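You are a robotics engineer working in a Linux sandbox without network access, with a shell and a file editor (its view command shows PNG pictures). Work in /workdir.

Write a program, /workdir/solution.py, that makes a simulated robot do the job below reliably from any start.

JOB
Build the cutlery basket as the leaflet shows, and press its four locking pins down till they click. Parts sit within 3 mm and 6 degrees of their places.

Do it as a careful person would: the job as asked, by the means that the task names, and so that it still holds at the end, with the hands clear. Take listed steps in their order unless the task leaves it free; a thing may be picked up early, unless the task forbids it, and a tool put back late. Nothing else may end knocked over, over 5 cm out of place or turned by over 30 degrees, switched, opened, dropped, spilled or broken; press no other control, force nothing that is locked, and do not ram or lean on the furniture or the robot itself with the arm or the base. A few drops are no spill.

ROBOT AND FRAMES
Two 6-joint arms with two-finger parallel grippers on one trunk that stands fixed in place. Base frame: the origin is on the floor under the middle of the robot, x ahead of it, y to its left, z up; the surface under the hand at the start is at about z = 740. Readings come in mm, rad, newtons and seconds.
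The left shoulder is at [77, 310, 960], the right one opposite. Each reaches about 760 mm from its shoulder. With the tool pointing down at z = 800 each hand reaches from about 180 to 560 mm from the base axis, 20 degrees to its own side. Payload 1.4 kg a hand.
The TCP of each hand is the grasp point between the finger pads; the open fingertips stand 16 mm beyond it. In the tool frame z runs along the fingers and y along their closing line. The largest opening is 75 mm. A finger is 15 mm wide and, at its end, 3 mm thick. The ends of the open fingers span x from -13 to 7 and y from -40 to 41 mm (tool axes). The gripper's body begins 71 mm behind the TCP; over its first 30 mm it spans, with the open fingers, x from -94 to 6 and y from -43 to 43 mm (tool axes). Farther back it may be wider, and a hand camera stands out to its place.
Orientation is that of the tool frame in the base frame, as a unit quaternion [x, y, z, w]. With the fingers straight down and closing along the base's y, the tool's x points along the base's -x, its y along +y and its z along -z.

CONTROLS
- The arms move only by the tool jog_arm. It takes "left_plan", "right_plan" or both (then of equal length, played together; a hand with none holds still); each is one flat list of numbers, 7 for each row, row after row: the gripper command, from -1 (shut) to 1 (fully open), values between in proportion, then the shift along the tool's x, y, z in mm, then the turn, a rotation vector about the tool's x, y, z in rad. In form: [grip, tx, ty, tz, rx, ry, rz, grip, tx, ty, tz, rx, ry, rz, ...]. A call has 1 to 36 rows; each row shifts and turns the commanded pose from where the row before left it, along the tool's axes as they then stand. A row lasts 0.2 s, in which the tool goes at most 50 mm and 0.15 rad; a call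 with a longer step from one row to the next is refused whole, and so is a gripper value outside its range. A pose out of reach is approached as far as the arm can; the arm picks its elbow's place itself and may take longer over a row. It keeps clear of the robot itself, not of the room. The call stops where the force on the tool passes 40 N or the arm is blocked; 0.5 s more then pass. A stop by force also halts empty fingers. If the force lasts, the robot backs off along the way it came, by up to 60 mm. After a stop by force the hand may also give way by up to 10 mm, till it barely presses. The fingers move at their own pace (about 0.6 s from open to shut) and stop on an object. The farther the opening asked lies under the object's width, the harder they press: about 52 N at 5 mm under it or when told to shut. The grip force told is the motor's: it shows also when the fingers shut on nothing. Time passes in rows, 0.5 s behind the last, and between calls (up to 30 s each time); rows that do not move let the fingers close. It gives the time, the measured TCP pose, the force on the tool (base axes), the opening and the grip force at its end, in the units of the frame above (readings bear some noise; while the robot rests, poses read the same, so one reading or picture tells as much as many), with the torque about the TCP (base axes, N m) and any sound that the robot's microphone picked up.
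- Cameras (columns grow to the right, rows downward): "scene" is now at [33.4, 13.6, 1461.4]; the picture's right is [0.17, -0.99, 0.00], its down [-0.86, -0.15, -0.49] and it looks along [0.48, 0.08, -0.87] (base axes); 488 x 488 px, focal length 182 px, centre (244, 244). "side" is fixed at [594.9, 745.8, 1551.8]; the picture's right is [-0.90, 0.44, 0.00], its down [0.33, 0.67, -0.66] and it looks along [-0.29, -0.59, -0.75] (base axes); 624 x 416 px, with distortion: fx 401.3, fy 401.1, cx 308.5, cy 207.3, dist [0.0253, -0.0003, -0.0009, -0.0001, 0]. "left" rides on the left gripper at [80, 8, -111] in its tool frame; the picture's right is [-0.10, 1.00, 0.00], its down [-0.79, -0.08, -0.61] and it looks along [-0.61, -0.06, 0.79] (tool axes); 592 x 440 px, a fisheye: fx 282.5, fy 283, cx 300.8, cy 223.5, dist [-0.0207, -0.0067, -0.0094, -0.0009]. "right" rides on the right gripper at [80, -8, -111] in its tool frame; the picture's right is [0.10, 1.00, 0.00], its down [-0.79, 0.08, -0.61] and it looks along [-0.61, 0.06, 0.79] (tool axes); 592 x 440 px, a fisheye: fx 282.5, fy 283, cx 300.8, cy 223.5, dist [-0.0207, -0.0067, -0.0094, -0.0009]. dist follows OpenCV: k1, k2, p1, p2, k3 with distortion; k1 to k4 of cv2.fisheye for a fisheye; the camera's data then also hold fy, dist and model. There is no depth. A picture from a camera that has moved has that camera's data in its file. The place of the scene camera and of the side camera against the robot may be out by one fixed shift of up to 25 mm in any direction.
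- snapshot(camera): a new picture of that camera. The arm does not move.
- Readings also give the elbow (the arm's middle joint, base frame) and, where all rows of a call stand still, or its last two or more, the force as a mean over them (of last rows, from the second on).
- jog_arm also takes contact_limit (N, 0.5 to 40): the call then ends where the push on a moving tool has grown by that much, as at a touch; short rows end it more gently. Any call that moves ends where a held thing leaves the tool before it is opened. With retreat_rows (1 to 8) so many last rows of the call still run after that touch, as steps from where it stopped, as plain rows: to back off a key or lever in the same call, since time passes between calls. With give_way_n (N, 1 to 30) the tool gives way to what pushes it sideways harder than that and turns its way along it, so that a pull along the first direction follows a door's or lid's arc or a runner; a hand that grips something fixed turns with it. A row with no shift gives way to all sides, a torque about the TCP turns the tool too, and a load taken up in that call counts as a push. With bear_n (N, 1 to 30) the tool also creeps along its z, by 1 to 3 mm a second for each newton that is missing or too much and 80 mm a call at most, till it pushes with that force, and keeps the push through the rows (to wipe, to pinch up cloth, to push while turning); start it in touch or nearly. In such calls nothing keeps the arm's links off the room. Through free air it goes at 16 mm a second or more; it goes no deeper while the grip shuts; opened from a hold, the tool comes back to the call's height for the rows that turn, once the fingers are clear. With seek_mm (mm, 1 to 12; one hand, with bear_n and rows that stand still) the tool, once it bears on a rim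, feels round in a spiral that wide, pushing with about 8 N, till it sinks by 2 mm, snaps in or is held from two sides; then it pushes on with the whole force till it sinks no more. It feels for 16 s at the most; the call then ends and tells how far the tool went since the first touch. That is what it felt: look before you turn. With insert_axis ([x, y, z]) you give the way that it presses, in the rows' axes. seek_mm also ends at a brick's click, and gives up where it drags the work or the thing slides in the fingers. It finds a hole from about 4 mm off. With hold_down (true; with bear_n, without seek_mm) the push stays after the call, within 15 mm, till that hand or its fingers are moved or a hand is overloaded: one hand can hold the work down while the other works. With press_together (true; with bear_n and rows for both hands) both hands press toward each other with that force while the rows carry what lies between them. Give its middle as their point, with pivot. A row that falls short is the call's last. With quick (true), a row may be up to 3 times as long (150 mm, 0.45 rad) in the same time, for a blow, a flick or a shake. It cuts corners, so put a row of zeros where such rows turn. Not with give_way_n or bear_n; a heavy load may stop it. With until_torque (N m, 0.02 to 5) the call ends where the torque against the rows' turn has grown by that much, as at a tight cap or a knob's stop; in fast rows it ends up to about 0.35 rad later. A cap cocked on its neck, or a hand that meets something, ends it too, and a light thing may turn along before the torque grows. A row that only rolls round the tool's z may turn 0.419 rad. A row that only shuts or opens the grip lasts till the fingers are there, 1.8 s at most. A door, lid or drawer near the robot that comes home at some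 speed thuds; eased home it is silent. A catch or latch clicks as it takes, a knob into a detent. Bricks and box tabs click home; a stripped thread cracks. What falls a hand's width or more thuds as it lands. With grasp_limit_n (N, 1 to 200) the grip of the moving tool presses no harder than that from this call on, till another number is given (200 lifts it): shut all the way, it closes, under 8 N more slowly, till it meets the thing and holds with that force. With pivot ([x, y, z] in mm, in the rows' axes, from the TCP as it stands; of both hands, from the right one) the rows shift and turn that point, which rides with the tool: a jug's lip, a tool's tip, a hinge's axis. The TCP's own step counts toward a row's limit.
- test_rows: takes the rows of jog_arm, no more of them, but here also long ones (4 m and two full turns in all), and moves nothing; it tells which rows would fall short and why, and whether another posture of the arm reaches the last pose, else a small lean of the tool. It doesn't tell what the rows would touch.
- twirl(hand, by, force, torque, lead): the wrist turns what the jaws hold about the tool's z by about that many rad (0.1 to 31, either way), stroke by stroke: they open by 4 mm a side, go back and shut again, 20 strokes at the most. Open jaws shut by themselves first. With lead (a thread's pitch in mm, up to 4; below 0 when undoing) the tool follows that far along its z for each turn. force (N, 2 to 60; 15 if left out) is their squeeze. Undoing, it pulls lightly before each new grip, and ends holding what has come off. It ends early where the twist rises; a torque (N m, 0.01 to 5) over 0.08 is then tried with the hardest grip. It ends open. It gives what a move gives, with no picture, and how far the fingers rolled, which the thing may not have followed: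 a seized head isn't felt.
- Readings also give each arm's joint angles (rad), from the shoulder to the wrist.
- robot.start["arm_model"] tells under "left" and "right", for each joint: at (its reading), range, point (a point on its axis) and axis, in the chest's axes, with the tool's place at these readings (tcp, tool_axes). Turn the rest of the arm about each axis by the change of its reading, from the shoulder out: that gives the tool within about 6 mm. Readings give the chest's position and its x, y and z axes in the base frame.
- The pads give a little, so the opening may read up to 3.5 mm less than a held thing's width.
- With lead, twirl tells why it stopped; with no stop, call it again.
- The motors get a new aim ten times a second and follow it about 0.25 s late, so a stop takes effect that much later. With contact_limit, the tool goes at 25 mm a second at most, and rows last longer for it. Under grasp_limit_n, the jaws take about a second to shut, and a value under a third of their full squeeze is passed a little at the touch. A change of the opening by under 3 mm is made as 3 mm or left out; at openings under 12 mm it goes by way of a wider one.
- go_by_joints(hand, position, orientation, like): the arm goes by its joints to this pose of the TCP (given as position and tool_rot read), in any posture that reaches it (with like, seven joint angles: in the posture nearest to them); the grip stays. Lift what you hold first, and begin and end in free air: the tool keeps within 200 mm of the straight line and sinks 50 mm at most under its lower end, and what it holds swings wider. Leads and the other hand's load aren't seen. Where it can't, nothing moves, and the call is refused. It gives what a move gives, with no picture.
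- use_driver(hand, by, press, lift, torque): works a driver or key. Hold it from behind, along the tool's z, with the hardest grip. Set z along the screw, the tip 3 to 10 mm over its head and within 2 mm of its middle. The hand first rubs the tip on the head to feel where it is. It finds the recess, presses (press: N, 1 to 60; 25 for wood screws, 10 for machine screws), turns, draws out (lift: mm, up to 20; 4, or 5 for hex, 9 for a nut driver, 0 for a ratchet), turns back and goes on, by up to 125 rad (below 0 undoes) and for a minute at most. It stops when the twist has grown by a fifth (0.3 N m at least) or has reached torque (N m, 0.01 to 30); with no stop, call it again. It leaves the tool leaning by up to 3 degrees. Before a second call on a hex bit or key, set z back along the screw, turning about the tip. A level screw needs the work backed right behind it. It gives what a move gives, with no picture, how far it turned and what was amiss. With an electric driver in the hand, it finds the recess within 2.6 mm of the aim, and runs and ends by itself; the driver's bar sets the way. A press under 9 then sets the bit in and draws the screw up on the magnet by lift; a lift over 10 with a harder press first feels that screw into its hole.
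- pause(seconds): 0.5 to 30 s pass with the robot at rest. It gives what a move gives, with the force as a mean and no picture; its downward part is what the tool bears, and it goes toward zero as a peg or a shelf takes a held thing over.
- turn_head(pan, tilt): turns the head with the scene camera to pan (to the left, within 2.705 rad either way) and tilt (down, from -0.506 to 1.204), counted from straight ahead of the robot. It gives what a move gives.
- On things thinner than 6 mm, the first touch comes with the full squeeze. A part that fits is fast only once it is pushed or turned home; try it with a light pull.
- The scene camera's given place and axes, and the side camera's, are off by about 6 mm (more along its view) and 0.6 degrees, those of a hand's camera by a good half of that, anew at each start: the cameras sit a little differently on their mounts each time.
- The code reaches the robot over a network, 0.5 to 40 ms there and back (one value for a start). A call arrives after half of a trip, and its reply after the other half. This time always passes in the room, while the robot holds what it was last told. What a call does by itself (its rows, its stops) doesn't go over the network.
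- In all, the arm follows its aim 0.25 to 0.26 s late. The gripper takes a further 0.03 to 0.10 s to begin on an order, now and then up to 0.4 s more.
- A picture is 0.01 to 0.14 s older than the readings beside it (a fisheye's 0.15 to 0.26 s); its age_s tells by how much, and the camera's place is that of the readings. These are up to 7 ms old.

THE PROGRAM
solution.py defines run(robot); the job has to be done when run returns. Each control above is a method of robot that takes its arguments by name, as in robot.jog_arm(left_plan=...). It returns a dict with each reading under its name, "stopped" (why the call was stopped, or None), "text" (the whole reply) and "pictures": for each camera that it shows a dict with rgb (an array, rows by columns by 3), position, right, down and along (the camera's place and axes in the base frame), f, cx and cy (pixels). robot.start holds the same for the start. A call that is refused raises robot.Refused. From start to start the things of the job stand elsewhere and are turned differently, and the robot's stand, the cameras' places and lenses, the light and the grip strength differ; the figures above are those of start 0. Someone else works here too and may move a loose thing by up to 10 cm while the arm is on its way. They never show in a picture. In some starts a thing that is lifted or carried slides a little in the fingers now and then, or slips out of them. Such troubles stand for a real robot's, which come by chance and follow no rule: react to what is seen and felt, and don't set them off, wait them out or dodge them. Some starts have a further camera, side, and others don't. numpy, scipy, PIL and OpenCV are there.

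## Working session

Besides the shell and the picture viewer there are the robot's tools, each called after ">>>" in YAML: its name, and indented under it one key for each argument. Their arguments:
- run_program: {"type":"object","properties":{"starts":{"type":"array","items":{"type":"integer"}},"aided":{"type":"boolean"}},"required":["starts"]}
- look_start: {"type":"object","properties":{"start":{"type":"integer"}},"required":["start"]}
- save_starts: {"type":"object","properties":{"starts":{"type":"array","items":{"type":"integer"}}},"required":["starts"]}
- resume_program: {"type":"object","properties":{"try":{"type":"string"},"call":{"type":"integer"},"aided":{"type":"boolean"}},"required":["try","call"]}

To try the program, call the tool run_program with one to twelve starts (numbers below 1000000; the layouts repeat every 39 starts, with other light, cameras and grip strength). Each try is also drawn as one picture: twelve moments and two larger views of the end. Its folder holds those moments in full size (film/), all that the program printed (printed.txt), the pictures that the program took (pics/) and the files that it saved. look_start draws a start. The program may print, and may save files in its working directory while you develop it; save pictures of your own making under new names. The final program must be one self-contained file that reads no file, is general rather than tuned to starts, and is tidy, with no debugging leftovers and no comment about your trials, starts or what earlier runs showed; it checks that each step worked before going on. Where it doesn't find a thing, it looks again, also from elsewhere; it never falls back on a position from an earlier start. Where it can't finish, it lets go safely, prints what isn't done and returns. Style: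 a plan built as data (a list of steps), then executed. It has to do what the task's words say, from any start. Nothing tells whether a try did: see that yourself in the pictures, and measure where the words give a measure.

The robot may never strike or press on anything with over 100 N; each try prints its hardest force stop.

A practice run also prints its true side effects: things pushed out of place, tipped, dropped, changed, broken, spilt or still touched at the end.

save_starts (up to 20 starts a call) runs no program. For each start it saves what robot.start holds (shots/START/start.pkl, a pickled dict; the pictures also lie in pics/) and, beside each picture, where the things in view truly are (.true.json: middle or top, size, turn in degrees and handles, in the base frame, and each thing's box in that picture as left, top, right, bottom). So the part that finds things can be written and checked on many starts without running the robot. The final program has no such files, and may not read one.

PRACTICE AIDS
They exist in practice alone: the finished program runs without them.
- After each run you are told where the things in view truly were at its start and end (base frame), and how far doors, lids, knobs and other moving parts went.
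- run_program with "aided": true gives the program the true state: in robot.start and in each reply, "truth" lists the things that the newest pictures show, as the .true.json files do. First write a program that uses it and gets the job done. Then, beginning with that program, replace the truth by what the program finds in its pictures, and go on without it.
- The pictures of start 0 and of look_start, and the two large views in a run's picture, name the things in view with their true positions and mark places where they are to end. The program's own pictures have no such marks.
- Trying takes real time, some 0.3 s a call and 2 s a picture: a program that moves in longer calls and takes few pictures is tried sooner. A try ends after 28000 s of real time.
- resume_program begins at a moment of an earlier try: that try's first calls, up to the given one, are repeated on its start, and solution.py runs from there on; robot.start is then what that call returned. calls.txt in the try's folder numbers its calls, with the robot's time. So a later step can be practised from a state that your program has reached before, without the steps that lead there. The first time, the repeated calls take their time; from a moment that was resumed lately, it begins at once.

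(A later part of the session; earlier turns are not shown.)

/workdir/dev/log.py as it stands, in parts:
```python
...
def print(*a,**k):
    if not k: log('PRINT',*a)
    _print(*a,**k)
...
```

```bash
cd /workdir; cat dev/log.py; cat dev/rp2.py; ls dev; cat src/f_arm.py
```

```text
# ---- dev logging
import pickle,time,traceback,sys
np.set_printoptions(precision=1,suppress=True,linewidth=220)
_F=open('log.txt','w',buffering=1); _S={'t':0,'n':0,'call':0}
def log(*a): print(f"[{_S['t']:.0f}|{_S['call']}]",*a,file=_F)
def _draw(view,w,gamma=.7):
    im=(255*(np.clip(view.rgb[...,::-1],0,255)/255)**gamma).astype('u1').copy()
    for t in w.things:
        if t.fit is None or not t.fit.points or t.lost: continue
        px=view.outline(t.shape,t.pose,w.solids([t,view.hand]),view.free)[0]
        col=(0,255,0) if t.fit.used else (255,0,255)
        for p in px: im[int(p[1]+.5),int(p[0]+.5)]=col
    return im
def _wrap(cls,name,after=None,before=None):
    f=getattr(cls,name)
    def g(s,*a,**k):
        if before: before(s,*a,**k)
        r=f(s,*a,**k)
        if after: after(s,r,*a,**k)
        return r
    setattr(cls,name,g)
class Spy:
    def __init__(s,r): s.r=r; s.start=r.start; s.Refused=r.Refused
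    def __getattr__(s,n):
        def f(**k):
            _S['call']+=1
            r=getattr(s.r,n)(**k); _S['t']=r.get('t',_S['t']); _S['truth']=r.get('truth',_S.get('truth'))
            if n!='snapshot':
                for l in r['text'].split('\n'):
                    if l.strip() and not l.startswith(('t:','left_','right_','chest','head pan','left joints allow','right joints allow')) and (l not in _S.setdefault('seen',set()) or 'heard' in l or 'stopped' in l):
                        _S['seen'].add(l); log('  TEXT',l[:200])
            else:
                _S['pics']=_S.get('pics',0)+1
                for t in r.get('truth') or []:
                    o=_S.setdefault('tr',{}).setdefault(t['name'],[]); c=np.array(t['centre'])
                    if ('tray' in t['name'] or 'basket' in t['name']) and o and norm(o[-1]-c)>2.5: log('  TRUEMOVE',t['name'],o[-1],c)
                    if not o or norm(o[-1]-c)>2.5: o.append(c)
            return r
        return f
def _tag(t): return t.kind.split()[0][:2]+('T' if 'tray' in t.kind else '')
def _look(s,v,arm,*a):
    _S['n']+=1; cv2.imwrite(f"v{_S['n']:03d}.jpg",_draw(v,s.world),[1,88])
    log(f"  v{_S['n']}{'' if _S['pics']==_S['n'] else '/'+str(_S['pics'])} {arm.side[0]}",' '.join(f"{_tag(t)}{'*' if t.hand else ''}:{t.fit.points}/{t.fit.support:.2f}{'' if t.fit.used else '!'}"+(f"({norm(t.fit.step[:3]):.1f})" if t.fit.used and norm(t.fit.step[:3])>1 else '') for t in s.world.things if t.fit and (t is _S.get('thing') or t.fit.points>20 and (t.kind=='basket' or not t.fit.used or norm(t.fit.step[:3])>1.5))),_S.get('focus',str)())
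_wrap(Worker,'look',_look)
def _run(A,r,goal,points,beyond=0):
    m=A.miss(raised(goal,-beyond),points); log('  run',beyond,m[0],m[-1] if len(m)>1 else '')
_wrap(Arm,'run_in',_run)
_wrap(Arm,'push',lambda A,r,f,p,**k: log('  push',f,apply(A.tool(),p),'F',np.array(A.reply[A.side+'_contact_force'])))
_wrap(Arm,'grip',lambda A,r,g: log('  grip',g,round(A.opening,1)))
def _true(s,t):
    tr=_S.get('truth') or []; ref=s.basket if norm(t.place-s.basket.place)<230 and t is not s.basket else s.rail_tray
    b=[x for x in tr if x['name'].endswith(ref.kind)]; c=[x for x in tr if x['name'].endswith(t.kind)]
    if not b or not c: return ''
    mid={'post':0,'pin':49,'rail':7,'basket':35}.get(t.kind,38); est=apply(t.pose,mid*Z)-apply(ref.pose,(35 if ref is s.basket else 22)*Z)
    c=min(c,key=lambda x:norm(np.array(x['centre'])-b[0]['centre']-est))
    return f"t-e {np.array(c['centre'])-b[0]['centre']-est} tilt {c['tilt']}"
def _take(s,e):
    T=e.thing.pose@e.turn@e.grip; log('TAKE',e.thing.kind,e.arm.side,f'cost {e.cost:.1f} at',e.thing.place,'tool z',T[:3,2].round(2).tolist(),'phi',round(np.degrees(np.arctan2(-e.grip[0,2],-e.grip[2,2]))),'grip',e.grip[:3,3],e.gap,'q',e.arm.joints_for(T)[0])
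    _S['thing']=e.thing; _S['focus']=lambda:_true(s,e.thing)
_wrap(Worker,'take',None,_take)
def _focus(s,t,seat):
    def focus():
        p=seat.misfit(t)
        return f"rel {p[0]}{p[-1] if len(p)>1 else ''} sd {s.world.doubt(t,seat.base,HANDLING[t.kind].points)} {('in '+str(t.own_pose[:3,3])) if t.hand else ''} {_true(s,t)}" if abs(p[:,:2]).max()<30 else ''
    _S['thing']=t; _S['focus']=focus
def _fit(s,arm,t,seat,gap):
    log('FIT',t.kind,'seat',seat.pose[:3,3],seat.base and seat.base.kind); _focus(s,t,seat)
_wrap(Worker,'fit_in',None,_fit)
def _press(s,t,seat,end,f):
    log('PRESS',t.kind,t.place,round(seat.misfit(t)[end,2],1)); _focus(s,t,seat)
_wrap(Worker,'press_stance',lambda s,r,*a: log('  stance',r[0].side,r[1][:3,2].round(2).tolist()))
_wrap(Worker,'press',None,_press)
_wrap(Job,'find_again',lambda s,r,t: log('FOUND',t.kind,t.place),lambda s,t: log('SEEK',t.kind,t.place))
_wrap(Job,'search',lambda s,r,k,*a: log('POSTS',[(p.place.round().tolist(),round(np.degrees(np.arccos(abs(p.pose[2,2]))))) for p in s.world.of(k)]))
def _logged(name,show):
    f=globals()[name]
    def g(*a,**k):
        r=f(*a,**k); show(r,*a); return r
    globals()[name]=g
for _k,_n in (('post','find_posts'),('pin','find_pins')):
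    _logged(_n,lambda r,*a: log('  loose',[(round(float(x),2),p[:3,3].round().tolist()) for x,p in r[:5]])); FINDERS[_k]=globals()[_n]
_logged('find_flat',lambda r,*a: log('  flat',[(round(float(x),2),p[:3,3].round().tolist(),p[2,:3].round(2).tolist()) for x,p in r[:3]]))
for _k in FACES: FINDERS[_k]=find_flat
_wrap(Worker,'pass_on',lambda s,r,*a: log('  passed'),lambda s,arm,t,seat,gap: log('PASS',t.kind,arm.side,seat.pose[:3,3]))
_logged('sweep',lambda r,w,v,t,seat,reach: log('  sweep',t.kind,reach,r,t.place,round(w.backing(v,[t]),2)))
_wrap(World,'reconsider',lambda w,r,v,t,*a: log('  RECON',t.kind,t.place-_S['was']) if norm(t.place-_S['was'])>2 else 0,lambda w,v,t,*a: _S.update(was=t.place.copy()))
_logged('discover',lambda r,w,v,t: log('  discover',t.kind,r,t.place))
_try=try_shape
def try_shape(views,shape,guess,sig,others):
    r=_try(views,shape,guess,sig,others)
    if sys._getframe(1).f_code.co_name=='count_posts': log('  rack',round(r[0],2),r[1][:3,3]-guess[:3,3])
    return r
_print=print
def print(*a,**k):
    if not k: log('PRINT',*a)
    _print(*a,**k)
_run_plan=run
def run(robot):
    t0=time.time()
    try: _run_plan(Spy(robot))
    except Exception as e:
        log(traceback.format_exc()); print(repr(e))
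    print(_S['t'],_S['n'],round(time.time()-t0))
class _Pk(pickle.Pickler):
    def persistent_id(s,o):
        if isinstance(o,type) and globals().get(o.__name__) is o: return 'c:'+o.__name__
        if type(o) in (Spy,View): return 'n:'
        if type(o) is dict and 'pictures' in o: return 'n:'
        if type(o) is Shape:
            for k,v in SHAPES.items():
                if o is v: return 's:'+k
def _dump(s):
    try:
        _S['dumps']=_S.get('dumps',0)+1; _Pk(open(f"job{_S['call']}.pkl",'wb')).dump(s)
    except Exception as e: log('nodump',repr(e))
_wrap(Job,'recover',None,_dump)
"""Views that followed a pickled job."""
from ds import *
from unp import unp
def after(d,call,count,drop=True,opening=32):
    J=unp(f'/workdir/runs/{d}/job{call}.pkl'); w=J.world; V=[]; w.daring=0
    thing=[t for t in w.things if t.hand or t.lost][0]
    if drop and thing.hand: w.hand_over(thing,None,np.zeros(6)); thing.lost=True
    fs=sorted((int(f.split('/')[-1].split('_')[0]),f) for f in glob.glob(f'/workdir/runs/{d}/pics/*.png') if 'left' in f or 'right' in f)
    names={int(l.split()[0]):l.split()[-1] for l in open(f'/workdir/runs/{d}/calls.txt') if l.strip() and l.split()[0].isdigit()}
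    for n,(_,f) in zip([n for n in names if names[n]=='snapshot'],[x for x in fs if x[0]]):
        if n>call and len(V)<count:
            p=json.load(open(f[:-3]+'json')); p['rgb']=cv2.imread(f)[...,::-1]; arm=J.left if 'left' in f else J.right; arm.opening=opening
            class R:
                def snapshot(s,camera): return {'pictures':{camera:p}}
            J.robot=R(); V.append(J.look(arm)); V[-1].n=n
    return J,thing,V
def show(view,shape,pose,others=None,scale=1,col=(0,0,255)):
    im=cv2.resize((255*(np.clip(view.rgb[...,::-1],0,255)/255)**.8).astype('u1'),None,fx=scale,fy=scale,interpolation=cv2.INTER_CUBIC)
    if pose is not None:
        for p in view.outline(shape,pose,others or Solids([]),view.free)[0]:
            x,y=int((p[0]+.5)*scale),int((p[1]+.5)*scale); im[y-1:y+1,x-1:x+1]=col
    return im
def pictures(d):
    fs=sorted((int(f.split('/')[-1].split('_')[0]),f) for f in glob.glob(f'/workdir/runs/{d}/pics/*.png') if 'left' in f or 'right' in f)
    out=[None]
    for n,f in fs:
        if n: out.append(f)
    return out
def picture(f):
    p=json.load(open(f[:-3]+'json')); p['rgb']=cv2.imread(f)[...,::-1]; return p
Ts.pkl
Ts2.pkl
Ts3.pkl
arm0.py
build.sh
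drop.py
drop1.py
ds.py
ex0.py
ex1.py
ex2.py
ex3.py
ex4.py
ex5.py
ex6.py
ex7.py
exlib.py
fake.py
fing.pkl
fing0.py
fing1.py
found.pkl
geo0.py
geo1.py
geo2.py
kin.py
log.py
mont.py
posts2.pkl
res104.py
rp.py
rp2.py
seg.sh
sol.py
st.py
st2.py
st3.py
sub.py
t1.pkl
t1.py
t10.py
t11.py
t12.py
t13.py
t14.py
t15.py
t16.py
t17.py
t18.py
t19.py
t2.py
t20.py
t21.py
t22.py
t23.py
t24.py
t25.py
t26.py
t27.py
t27b.py
t28.py
t29.py
t3.py
t30.py
t31.py
t32.py
t33.py
t34.py
t35.py
t36.py
t37.py
t38.py
t39.py
t4.py
t40.py
t41.py
t42.py
t43.py
t44.py
t45.py
t46.py
t47.py
t5.py
t6.py
t7.py
t8.py
t9.py
t_kin.py
unp.py
views.pkl
views2.pkl
x1.py
# ---------------------------------------------------------------- moving an arm

STIFFNESS = np.array([80, 80, 80, 10, 10, 10]) * 1000.0
FRICTION = np.array([0.009, 0.021, 0.015, 0.013, 0.012, 0.009])
LEAST_RUN = np.array([0.012, 0.02, 0.025, 0.025, 0.02, 0.02])
MOST_STRAIN = 0.17
RUN_UP, RUN_SHARES = 20.0, np.array([0.7, 0.4, 0.2, 0.08, 0.0])
WIDEST = 75.0


def strides(poses):
    """The shift and the turn from each pose to the next."""
    steps = inverse(poses[:-1]) @ poses[1:]
    return np.hstack([steps[:, :3, 3], rotvec(steps[:, :3, :3])])


def raised(tool, height):
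    """The tool's pose moved as nearly upward as the plane between its fingers allows."""
    return moved(tool, np.asarray(height)[..., None] * unit(Z - tool[..., 2:3, 1] * tool[..., :3, 1]))


class Arm(Hand):
    """The joints are springs with friction, so each one's aim has to lead it."""

    def __init__(self, robot, side, world):
        super().__init__(side, world, robot.start)
        self.robot, self.gap, self.errand = robot, WIDEST, None
        self.lags, self.runs, self.heard = np.array([-FRICTION, FRICTION]), np.zeros(6), ""
        self.adopt(self.joints)

    def take_in(self, reply):
        for hand in self.world.hands:
            hand.read(reply)
        self.heard += reply["text"]
        self.reply = reply

    def adopt(self, joints):
        """The robot now aims at these joint angles."""
        self.aim, self.strain, self.command = joints.copy(), np.zeros(6), forward(self.side, joints)

    def reset_aim(self):
        """After a stop the robot's aim isn't known, and the lags that were learnt may be wrong."""
        self.lags = np.array([-FRICTION, FRICTION])
        for swing in (0, 0.06, 0.15):
            self.adopt(self.joints - swing * np.eye(6)[0])
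            with contextlib.suppress(self.robot.Refused):
                return self.take_in(self.robot.go_by_joints(
                    hand=self.side, position=self.command[:3, 3].tolist(), like=np.insert(self.aim, 2, 0).tolist(),
                    orientation=Rotation.from_matrix(self.command[:3, :3]).as_quat().tolist()))
        self.adopt(self.joints)

    def play(self, aims, rests=1):
        """Sends joint aims as rows, rounded as the robot takes them."""
        aims = np.vstack([self.aim, np.clip(np.reshape(aims, (-1, 6)), JOINT_LOW + 0.01, JOINT_HIGH - 0.01)])
        for _ in range(2):
            steps = strides(forward(self.side, aims))
            parts = np.ceil(np.maximum(norm(steps[:, :3]) / 45, norm(steps[:, 3:]) / 0.135) + 1e-9).astype(int)
            aims = np.vstack([aims[:1]] + [np.linspace(a, b, n + 1)[1:] for a, b, n in zip(aims, aims[1:], parts)])
        rows = []
        for aim in aims[1:]:
            step = strides(np.array([self.command, forward(self.side, aim)]))[0]
            rows.append(np.append(step[:3].round(1), step[3:].round(4)))
            self.command = nudged(self.command, rows[-1])
        rows = np.insert(np.reshape(rows + [np.zeros(6)] * rests, (-1, 6)), 0, 2 * self.gap / WIDEST - 1, axis=1)
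        for first in range(0, len(rows), 36):
            self.take_in(self.robot.jog_arm(**{self.side + "_plan": rows[first:first + 36].ravel().tolist()}))
            if self.reply["stopped"]:
                self.adopt(self.joints)
                raise Trouble(f"the {self.side} arm was {self.reply['stopped']}")
            if "out of reach" in self.reply["text"]:
                self.reset_aim()
                raise Trouble(f"the {self.side} arm fell short of its aim")
        self.aim = aims[-1]

    def lead(self):
        return self.aim - self.strain - self.joints

    def lag(self, step):
        return np.where(step > 0, self.lags[1], self.lags[0])

    def glide(self, path, pace=35.0):
        """Follows a path of joint angles, starting and ending gently; a push is kept up on the way."""
        path = np.vstack([self.joints, path])
        steps = strides(forward(self.side, path))
        done = np.cumsum([0, *np.maximum(norm(steps[:, :3]), 330 * norm(steps[:, 3:])) + 1e-6])
        marks = [0.0]
        while marks[-1] < done[-1]:
            marks.append(marks[-1] + min(pace, 5 + marks[-1], 2.5 + 0.45 * (done[-1] - marks[-1])))
        path = np.transpose([np.interp(marks, done, angles) for angles in path.T])
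        lead, aims = self.lead(), []
        for step, joints in zip(np.diff(path, axis=0), path[1:]):
            lead = lead + np.clip(abs(step) / 0.001 - 0.3, 0, 1) * (self.lag(step) - lead)
            aims.append(joints + lead + self.strain)
        self.play(aims, rests=2)

    def slide(self, goal, pace=20.0):
        """Takes the tool straight to a pose."""
        self.glide(self.joints_for(between(self.tool(), goal, np.linspace(0, 1, 9)[1:]))[0], pace)

    def rise(self, height):
        self.strain = np.zeros(6)
        self.slide(raised(self.tool(), height))

    def run_in(self, goal, points, beyond=0.0):
        """Comes down to a pose, or on past it, with all joints moving, so that none of them sticks.

        A run that ends at the pose tells how far the joints lag."""
        joints, margin = self.joints_for(goal)
        if margin < 0:
            raise Trouble(f"the {self.side} arm can't reach its goal")
        start = raised(goal, RUN_UP)
        back, signs = self.joints_for(start)[0] - joints, combos(*[(-1, 1)] * 6)
        for trend in (back, joints - self.joints_for(raised(goal, -RUN_UP))[0]):
            signs = np.where(abs(trend) < 0.25 * LEAST_RUN, signs, np.sign(trend))
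        runs = signs * np.maximum(abs(back), LEAST_RUN)
        astray = norm(apply(self.tool_at(joints + runs), points) - apply(start, points)).max(1)
        back = runs[(astray + 0.7 * (signs * self.runs < 0).sum(1)).argmin()]
        path = [joints + share * back for share in RUN_SHARES]
        path += [self.joints_for(raised(goal, -depth))[0] for depth in np.linspace(0, beyond, 1 + int(np.ceil(beyond / 2.5)))[1:]]
        self.runs, self.strain = back, np.zeros(6)
        self.play([joints + back + self.lag(back)] * 2 + list(path + self.lag(-back)), rests=2)
        if not beyond:
            error = joints - self.joints
            self.lags[(back < 0).astype(int), np.arange(6)] += np.where(abs(error) > 0.003, 0.8, 0.45) * error
            self.lags = np.clip(self.lags, [-FRICTION - 0.04, FRICTION - 0.04], [0.04 - FRICTION, FRICTION + 0.04])

    def torques(self, force, point):
        """What it takes of the joints to push down so hard with a point that rides with the tool."""
        joints = self.joints + self.errors[:6] + self.errors[6:12] * gravity_loads(self.side, self.joints)
        place = apply(forward(self.side, joints), point)
        return np.concatenate([-force * Z, np.cross(place, -force * Z)]) @ joint_motions(self.side, joints)

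    def push(self, force, point, rests=2):
        """Winds up the joints' springs till they push down with that force, or as hard as they can."""
        strain = self.torques(force, point) / STIFFNESS
        strain *= MOST_STRAIN / max(MOST_STRAIN, *abs(strain))
        rows = 2 + int(abs(strain - self.strain).max() / 0.025)
        self.play(self.aim - self.strain + np.linspace(self.strain, strain, rows + 1)[1:], rests)
        self.strain = strain

    def drive(self, goal, point, forces, enough=-np.inf):
        """Pushes on toward goal(0) till it snaps or is low enough; gives the height that is left.

        Where it sticks, the push grows and rocks a little, and the aim stays close, since leaning fingers would skid."""
        def height():
            return -self.miss(goal(0), point)[2]

        stride, rock = 5, 0 * X
        while forces and height() > enough and "snap" not in self.heard:
            self.push(forces[0], point, rests=0)
            before = height()
            self.slide(moved(goal(max(before - stride, -2)), rock), 4)
            if norm(self.miss(goal(0), point)[:2]) > 15 or height() < -10:
                break
            if height() < before - 3:
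                stride, rock = 14, 0 * X
            else:
                forces, stride, rock = forces[1:], 5, 2.5 * rot(2.4 * len(forces) * Z) @ X
        return height()

    def grip(self, gap):
        self.gap = gap
        self.play([], rests=2)

    def pinches(self):
        return self.gap == 0 and max(self.errand.width - 4.5, 1.5) < self.opening < self.errand.width + 3

    def miss(self, goal, points):
        """How far points that ride with the tool are from where the goal pose has them."""
        return apply(goal, points) - apply(self.tool(), points)
```

```bash
cd /workdir/runs/034_start209; ls film; sed -n 55,125p calls.txt | awk '{printf "%s %s %s | ", $1,$2,$4}'; echo; ls pics | grep png | tr '\n' ' '; cat ../../dev/mont.py; cat ../../dev/ds.py; cat ../../dev/unp.py; cat ../../dev/fake.py | head -50
```

```text
00_0s.png
01_26s.png
02_51s.png
03_72s.png
04_134s.png
05_149s.png
06_179s.png
07_206s.png
08_266s.png
09_319s.png
10_358s.png
11_407s.png
55 159.3 jog_arm | 56 160.6 jog_arm | 57 160.6 snapshot | 58 162.1 jog_arm | 59 163.2 jog_arm | 60 165.2 jog_arm | 61 165.2 snapshot | 62 170.1 jog_arm | 63 170.1 snapshot | 64 176.6 jog_arm | 65 176.6 snapshot | 66 179.2 jog_arm | 67 179.2 snapshot | 68 183.5 jog_arm | 69 184.6 jog_arm | 70 186.7 jog_arm | 71 194.6 jog_arm | 72 195.5 jog_arm | 73 195.5 snapshot | 74 198.0 jog_arm | 75 198.0 snapshot | 76 200.5 jog_arm | 77 200.5 snapshot | 78 203.1 jog_arm | 79 203.1 snapshot | 80 206.4 jog_arm | 81 207.7 jog_arm | 82 207.7 snapshot | 83 208.8 jog_arm | 84 210.0 jog_arm | 85 211.3 jog_arm | 86 212.8 jog_arm | 87 213.9 jog_arm | 88 215.8 jog_arm | 89 215.8 snapshot | 90 236.9 jog_arm | 91 236.9 snapshot | 92 239.5 jog_arm | 93 239.5 snapshot | 94 242.1 jog_arm | 95 242.1 snapshot | 96 246.5 jog_arm | 97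 252.2 jog_arm | 98 254.3 jog_arm | 99 260.1 jog_arm | 100 260.1 snapshot | 101 261.0 go_by_joints | 102 261.9 jog_arm | 103 262.6 go_by_joints | 104 266.5 jog_arm | 105 266.5 snapshot | 106 270.7 jog_arm | 107 270.7 snapshot | 108 274.6 go_by_joints | 109 275.5 jog_arm | 110 276.2 go_by_joints | 111 279.7 jog_arm | 112 279.7 snapshot | 113 283.1 jog_arm | 114 283.1 snapshot | 115 287.0 go_by_joints | 116 287.9 jog_arm | 117 288.6 go_by_joints | 118 292.1 jog_arm | 119 292.1 snapshot | 120 295.4 jog_arm | 121 295.4 snapshot | 122 299.4 go_by_joints | 123 300.3 jog_arm | 124 301.0 go_by_joints | 125 305.2 jog_arm | 
000_left.png 000_right.png 000_scene.png 000_side.png 006_right.png 008_right.png 011_right.png 013_right.png 018_left.png 021_left.png 023_left.png 027_right.png 030_right.png 032_right.png 035_right.png 037_right.png 040_right.png 042_right.png 045_right.png 048_right.png 051_right.png 053_right.png 054_right.png 061_right.png 063_right.png 065_right.png 067_right.png 071_right.png 075_right.png 078_right.png 080_right.png 083_right.png 090_right.png 092_right.png 094_right.png 096_right.png 100_right.png 107_right.png 110_right.png 112_right.png 114_right.png 120_right.png 126_right.png 128_right.png 133_right.png 136_right.png 141_right.png 143_right.png 149_right.png 151_right.png 157_right.png 159_right.png 164_right.png 166_right.png 172_right.png 174_right.png 180_right.png 182_right.png 187_right.png 189_right.png import cv2,numpy as np,sys
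def mont(ims,cols,out,scale=1,labels=None):
    ims=[cv2.imread(i) if isinstance(i,str) else i for i in ims]
    if scale!=1: ims=[cv2.resize(i,None,fx=scale,fy=scale,interpolation=cv2.INTER_CUBIC if scale>1 else cv2.INTER_AREA) for i in ims]
    h=max(i.shape[0] for i in ims); w=max(i.shape[1] for i in ims); rows=(len(ims)+cols-1)//cols
    o=np.zeros((h*rows,w*cols,3),np.uint8)
    for k,i in enumerate(ims):
        if i.ndim==2: i=cv2.cvtColor(i,cv2.COLOR_GRAY2BGR)
        y,x=k//cols*h,k%cols*w
        o[y:y+i.shape[0],x:x+i.shape[1]]=i
        if labels: cv2.putText(o,str(labels[k]),(x+3,y+14),0,0.5,(0,255,255),1)
    cv2.imwrite(out,o)
if __name__=='__main__':
    mont(sys.argv[4:],int(sys.argv[2]),sys.argv[1],float(sys.argv[3]),[a.split('/')[-1][:-4] for a in sys.argv[4:]])
import sys,glob,pickle,time,json
sys.path.insert(0,'/workdir/dev')
import sol
from sol import *
from mont import mont
np.set_printoptions(precision=2,suppress=True,linewidth=200)
def truth_of(s):
    tr={}
    out=[]
    for f in sorted(glob.glob(f'/workdir/shots/{s}/pics/*.true.json')):
        for t in json.load(open(f))['things']:
            k=(t['name'],tuple(t['centre']))
            if k not in tr: tr[k]=t
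    return list(tr.values())
def tpose(t):
    n=t['name']; c=np.array(t['centre']); y=np.radians(t['yaw'])
    if n=='cutlery basket': return 'basket',at(c[0],c[1],740,y)
    if n=='top rail': return 'rail',at(c[0],c[1],744,y)
    if 'divider' in n and 'tray' not in n: return n,at(c[0],c[1],744,y)
    if 'tray' in n: return n,at(c[0],c[1],740,y+np.pi/2)
    if n=='locking pin': return 'pin',at(c[0],c[1],c[2]-49)
    if n=='corner post': return 'post',at(*c)
    return None,None
def draw(view,w,things=None,scale=1,gamma=.7):
    im=cv2.resize((255*(np.clip(view.rgb[...,::-1],0,255)/255)**gamma).astype('u1'),None,fx=scale,fy=scale,interpolation=cv2.INTER_CUBIC)
    for t in things or w.things:
        px=view.outline(t.shape,t.pose,w.solids([t]),view.free)[0]
        col=(0,255,0) if t.fit and t.fit.used else (255,0,255)
        for p in px: 
            x,y=int((p[0]+.5)*scale),int((p[1]+.5)*scale); im[y:y+1+(scale>1),x:x+1+(scale>1)]=col
    return im
STARTS=[1,2,4,5,6,9,10,12,18,24,28,34]
def load(s):
    L,tr=pickle.load(open(f'/workdir/runs/006_start{s}/log.pkl','rb'))
    st=dict(L[0][3]); st['pictures']={}
    w=World()
    hands={}
    for side in ('right','left'):
        l=[l for l in L if l[1]==side][0]; st=dict(l[3]); st['pictures']=l[2]['pictures']
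        hands[side]=Hand(side,w,st)
    return L[1:],w,hands
def views(s):
    L,_=pickle.load(open(f'/workdir/runs/006_start{s}/log.pkl','rb')); V,T=pickle.load(open('/workdir/dev/views.pkl','rb'))[s]; out=[]
    for l,(p,f) in zip(L[1:],V):
        v=View(l[2]['pictures'][l[1]]); v.pose=p; v.free=np.unpackbits(f).reshape(440,592).astype('f4'); v.side=l[1]; v.raw=l[2]['pictures'][l[1]]['rgb']; out.append(v)
    return out,T
S2=[7,9,14,16,19,20,23,26,30,32,36,37]
def load2(s):
    L,st=pickle.load(open(f'/workdir/runs/012_start{s}/log.pkl','rb')); w=World()
    return L,w,{k:Hand(k,w,st) for k in ('right','left')}
def views2(s):
    L,_=pickle.load(open(f'/workdir/runs/012_start{s}/log.pkl','rb')); V,T=pickle.load(open('/workdir/dev/views2.pkl','rb'))[s]; out=[]
    for l,(p,f) in zip(L,V):
        v=View(l[2]); v.pose=p; v.free=np.unpackbits(f).reshape(440,592).astype('f4'); v.side=l[0]; v.raw=l[2]['rgb']; out.append(v)
    tr=truth_of(s); rail=[tpose(t)[1] for t in tr if t['name']=='top rail'][0]; C=[p for k,p in T if k=='rail'][0]@inverse(rail)
    posts=[(apply(C,t['centre']),t['tilt']) for t in tr if t['name']=='corner post']
    return out,T,posts
import pickle,sol
class U(pickle.Unpickler):
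    def persistent_load(s,p): return getattr(sol,p[2:]) if p[0]=='c' else sol.SHAPES[p[2:]] if p[0]=='s' else None
def unp(f): return U(open(f,'rb')).load()
"""An ideal stand-in for the robot, for planning tests."""
import sys,pickle; sys.path.insert(0,'/workdir/dev')
from sol import *
class Fake:
    def __init__(s,start):
        s.Refused=KeyError; s.start=pickle.load(open(f'/workdir/shots/{start}/start.pkl','rb')); s.t=0; s.open={'left':75,'right':75}
        s.T={k:forward(k,np.delete(s.start[k+'_joint angles'],2)) for k in s.open}
        from ds import truth_of
        s.start['truth']=truth_of(start)
    def reply(s):
        r={'stopped':None,'text':'','t':round(s.t,1)}
        for k,T in s.T.items(): r.update({k+'_position':T[:3,3].copy(),k+'_joint angles':np.insert(solve_joints(k,T)[0],2,0),k+'_opening':s.open[k]})
        return r
    def go_by_joints(s,**k): return s.reply()
    def snapshot(s,camera): return {'pictures':s.start['pictures']}
    def jog_arm(s,**k):
        for side in s.T:
            if side+'_plan' in k:
                for r in np.reshape(k[side+'_plan'],(-1,7)):
                    assert norm(r[1:4])<=50 and norm(r[4:])<=.15
                    s.T[side]=nudged(s.T[side],r[1:]); s.open[side]=37.5*(r[0]+1); s.t+=.2
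        s.t+=.5; return s.reply()
def true_job(s):
    from ds import truth_of,tpose
    J=Job(Fake(s)); w=J.world
    for t in truth_of(s):
        k,P=tpose(t)
        if k and k not in ('rail tray','pin','divider tray'): w.add(k,P,np.ones(6))
    J.basket,J.rail=w.of('basket')[0],w.of('rail')[0]
    J.rail_tray=w.add('rail tray',J.rail.pose@at(0,0,-4),np.ones(6))
    w.add('divider tray',sorted(w.of('short divider'),key=lambda t:t.place[1])[0].pose@at(0,0,-4),np.ones(6))
    for x in RACK_HOLES: w.add('pin',J.rail_tray.pose@at(x,PIN_RACK_Y,8),np.ones(6))
    w.add('leaflet',at(J.rail.place[0]+215,J.basket.place[1]-60,747)@turned(Y*LEAFLET_LEAN),np.ones(6))
    return J
def true_job2(s):
    from ds import truth_of
    J=true_job(s); w=J.world; tr=[t for t in truth_of(s) if t['name']=='corner post']; ry=yaw_of(J.rail.pose)
    far=0
    for p,t in zip(w.of('post'),tr):
        x,y,_=apply(inverse(J.rail.pose),p.place); tilt=t['tilt']
        if tilt==90: az=np.radians(t['yaw']+90)
        elif x>190: az=0; far=p.place[0]+35*np.sin(tilt*DEG)+4-np.tan(LEAFLET_LEAN)*(p.place[2]+35*np.cos(tilt*DEG)-747)
        elif y>140: az=ry+np.pi/2
        elif abs(y)>70: az=ry+np.sign(y)*np.pi/2
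        else: az=ry+(x<0)*np.pi
        p.own_pose=along(rot(Z*az)@rot(Y*min(tilt,180-tilt)*DEG)@Z,p.place); p.rack=tilt<4 and abs(p.place[2]-784)<1.2; p.tilt=tilt
    lf=w.of('leaflet')[0]
    lf.own_pose[0,3]=far or max(lf.own_pose[0,3]+10,max(p.place[0]+(38 if p.tilt==90 else 15) for p in w.of('post')))
    return J
```

```bash
cd /workdir/runs/034_start209; python3 ../../dev/mont.py /tmp/m.png 4 0.6 pics/{063,065,067,071,075,078,080,083,090,092,094,096,100,107,110,112}_right.png; python3 ../../dev/mont.py /tmp/f.png 3 0.9 film/0[3-8]*.png; grep snapshot calls.txt | awk '{printf "%s:%s ", $1,$2}'
```

```text
5:8.9 7:11.9 9:15.3 11:18.3 15:30.2 17:33.2 19:36.2 22:55.2 24:59.3 26:62.9 28:66.2 30:69.3 32:72.4 34:75.5 36:92.7 38:99.3 40:133.6 42:136.1 43:136.2 48:149.1 50:151.6 52:154.1 54:156.6 57:160.6 61:165.2 63:170.1 65:176.6 67:179.2 73:195.5 75:198.0 77:200.5 79:203.1 82:207.7 89:215.8 91:236.9 93:239.5 95:242.1 100:260.1 105:266.5 107:270.7 112:279.7 114:283.1 119:292.1 121:295.4 126:305.2 128:309.2 133:319.0 135:322.3 140:330.9 142:335.3 147:344.8 149:348.0 154:357.8 156:360.8 161:368.7 163:372.8 
```

View /tmp/m.png

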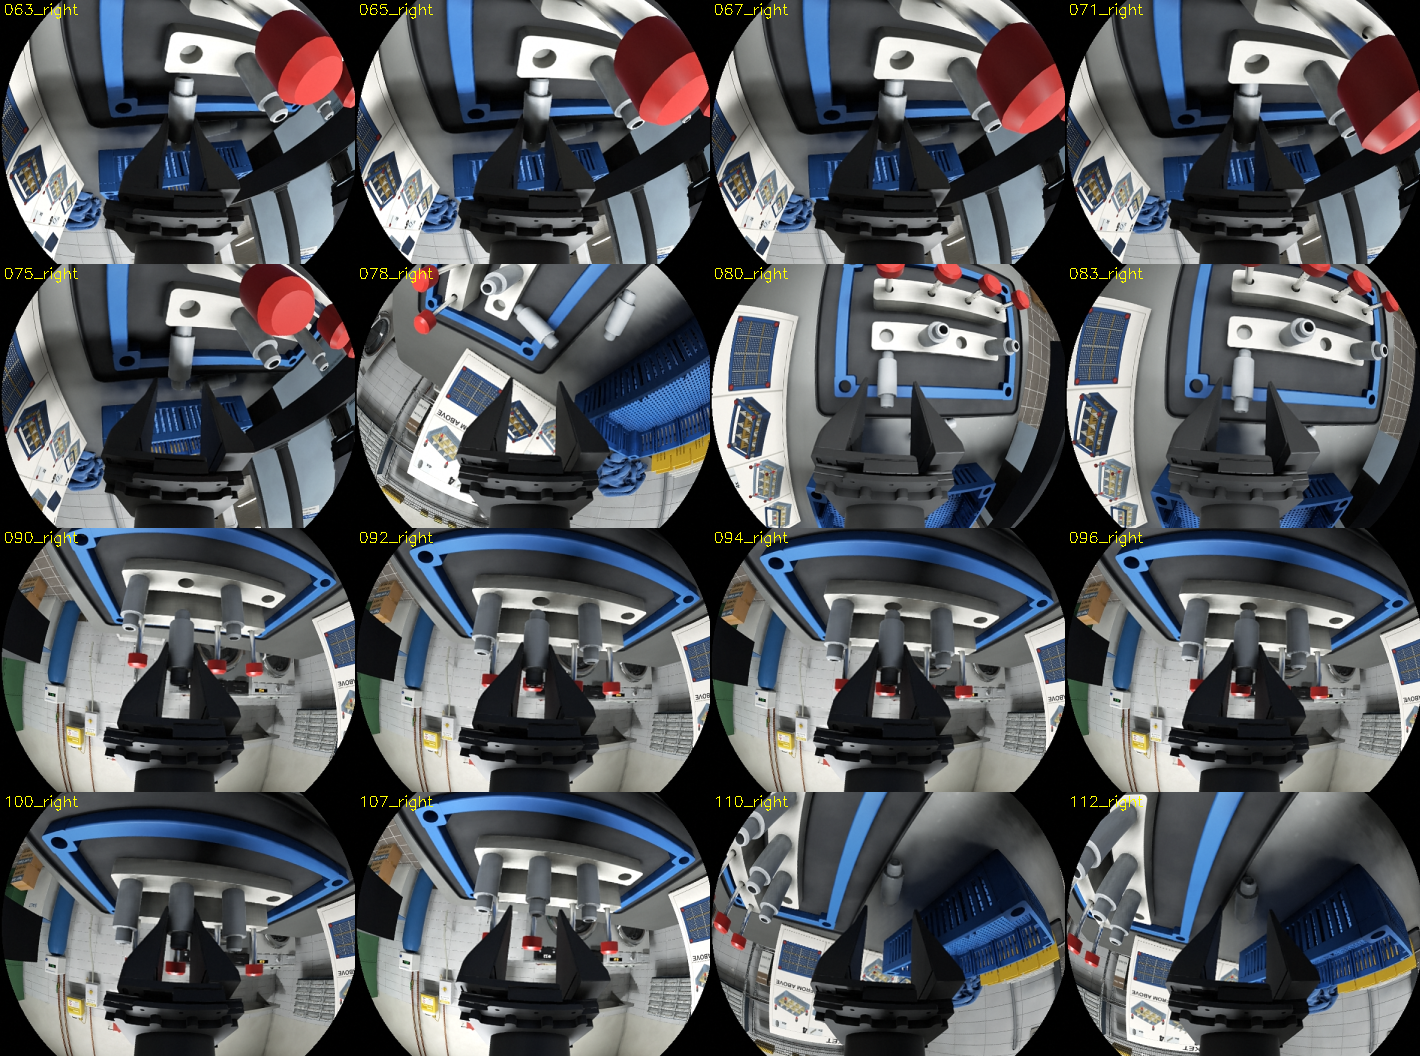

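```bash
cd /workdir/runs/034_start209; python3 ../../dev/mont.py /tmp/m.png 3 0.8 pics/{110,112,114,120,126,128}_right.png film/07*.png film/08*.png; cat pics/114_right.json; cat pics/120_right.json
```

```text
{"position": [236.8, -303.3, 855.5], "right": [-0.4763, 0.8773, -0.0587], "down": [0.3587, 0.2548, 0.8981], "along": [0.8028, 0.4067, -0.436], "f": 282.5, "cx": 300.8, "cy": 223.5, "fy": 283.0, "dist": [-0.0207, -0.0067, -0.0094, -0.0009], "model": "fisheye", "age_s": 0.205}{"position": [318.3, -226.8, 924.3], "right": [0.9806, 0.1954, 0.0167], "down": [0.139, -0.7525, 0.6438], "along": [0.1383, -0.629, -0.765], "f": 282.5, "cx": 300.8, "cy": 223.5, "fy": 283.0, "dist": [-0.0207, -0.0067, -0.0094, -0.0009], "model": "fisheye", "age_s": 0.203}
```

View /tmp/m.png

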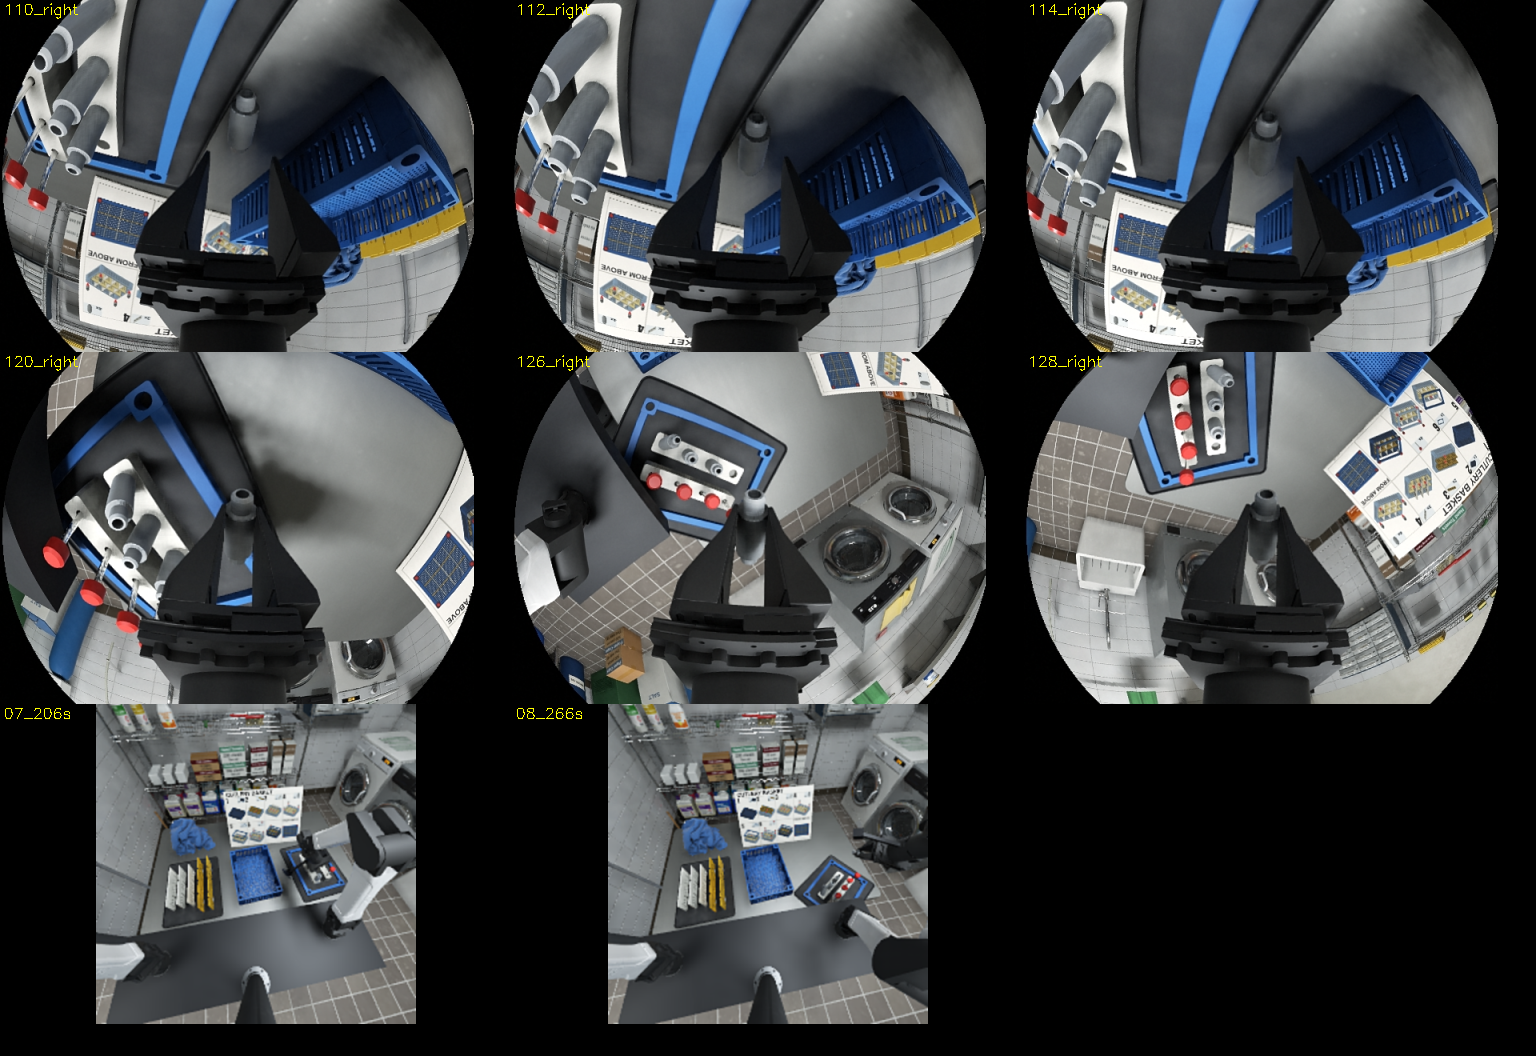

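```bash
cd /workdir/runs; grep -H TRUEMOVE 0[23]*/log.txt | python3 -c "
import sys,re
for l in sys.stdin:
    n=[float(x) for x in re.findall(r'-?\d+\.\d*',l.split('TRUEMOVE')[1])]
    d=((n[0]-n[3])**2+(n[1]-n[4])**2)**.5
    if d>20 and ('tray' in l): print(l.strip()[:150].replace('/log.txt',''),round(d))
" | tail -30; cat ../dev/seg.sh; grep -n "TRAY_HALF\|RACK_HOLES\|POST_RACK\|PIN_RACK" ../src/b_models.py | head
```

```text
021_start52:[73|30]   TRUEMOVE divider tray [323. 370. 752.] [330. 306. 752.] 64
022_start9:[1150|601]   TRUEMOVE rail tray [ 535. -340.  762.] [ 531. -363.  762.] 23
023_start56:[493|242]   TRUEMOVE divider tray [372. 169. 752.] [289. 379. 752.] 226
033_start130:[289|135]   TRUEMOVE divider tray [323. 370. 752.] [330. 305. 752.] 65
033_start169:[214|97]   TRUEMOVE divider tray [323. 370. 752.] [324. 309. 752.] 61
#!/bin/bash
# seg.sh dir t0 t1 [filter]
awk -F'[][|]' -v a=$2 -v b=$3 '$2>=a && $2<=b' /workdir/runs/$1/log.txt | grep -v "${4:- grip }" | sed -E 's/ sd \[[^]]*\]//; s/ (ba|ra|lo|sh|le|raT|diT|po|pi):[0-9]+\/[0-9.]+!?(\([0-9.]+\))?//g; s/\|[0-9]+\]/]/; s/ +/ /g; s/\[ /[/g; s/ \]/]/g' | cut -c1-150
16:TRAY_HALF, TRAY_FLOOR, TRAY_RIM = np.array([170.4, 135.5]), 4.0, 11.0
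17:RACK_HALF, RACK_HOLES = 93.7, (-75.0, -25.0, 25.0, 75.0)
18:POST_RACK_Y, POST_RACK_HIGH, PIN_RACK_Y, PIN_RACK_HIGH = 27.5, 21.0, -27.0, 44.0
172:    x, y = TRAY_HALF
177:    shape.oblong(TRAY_RIM * Z, TRAY_HALF, cut=(20, 20), step=12)
181:        for x in RACK_HOLES:
205:    "rail tray": tray_shape([(POST_RACK_Y, 18.3, POST_RACK_HIGH, 8.4), (PIN_RACK_Y, 15.6, PIN_RACK_HIGH, 4.9)]),
```

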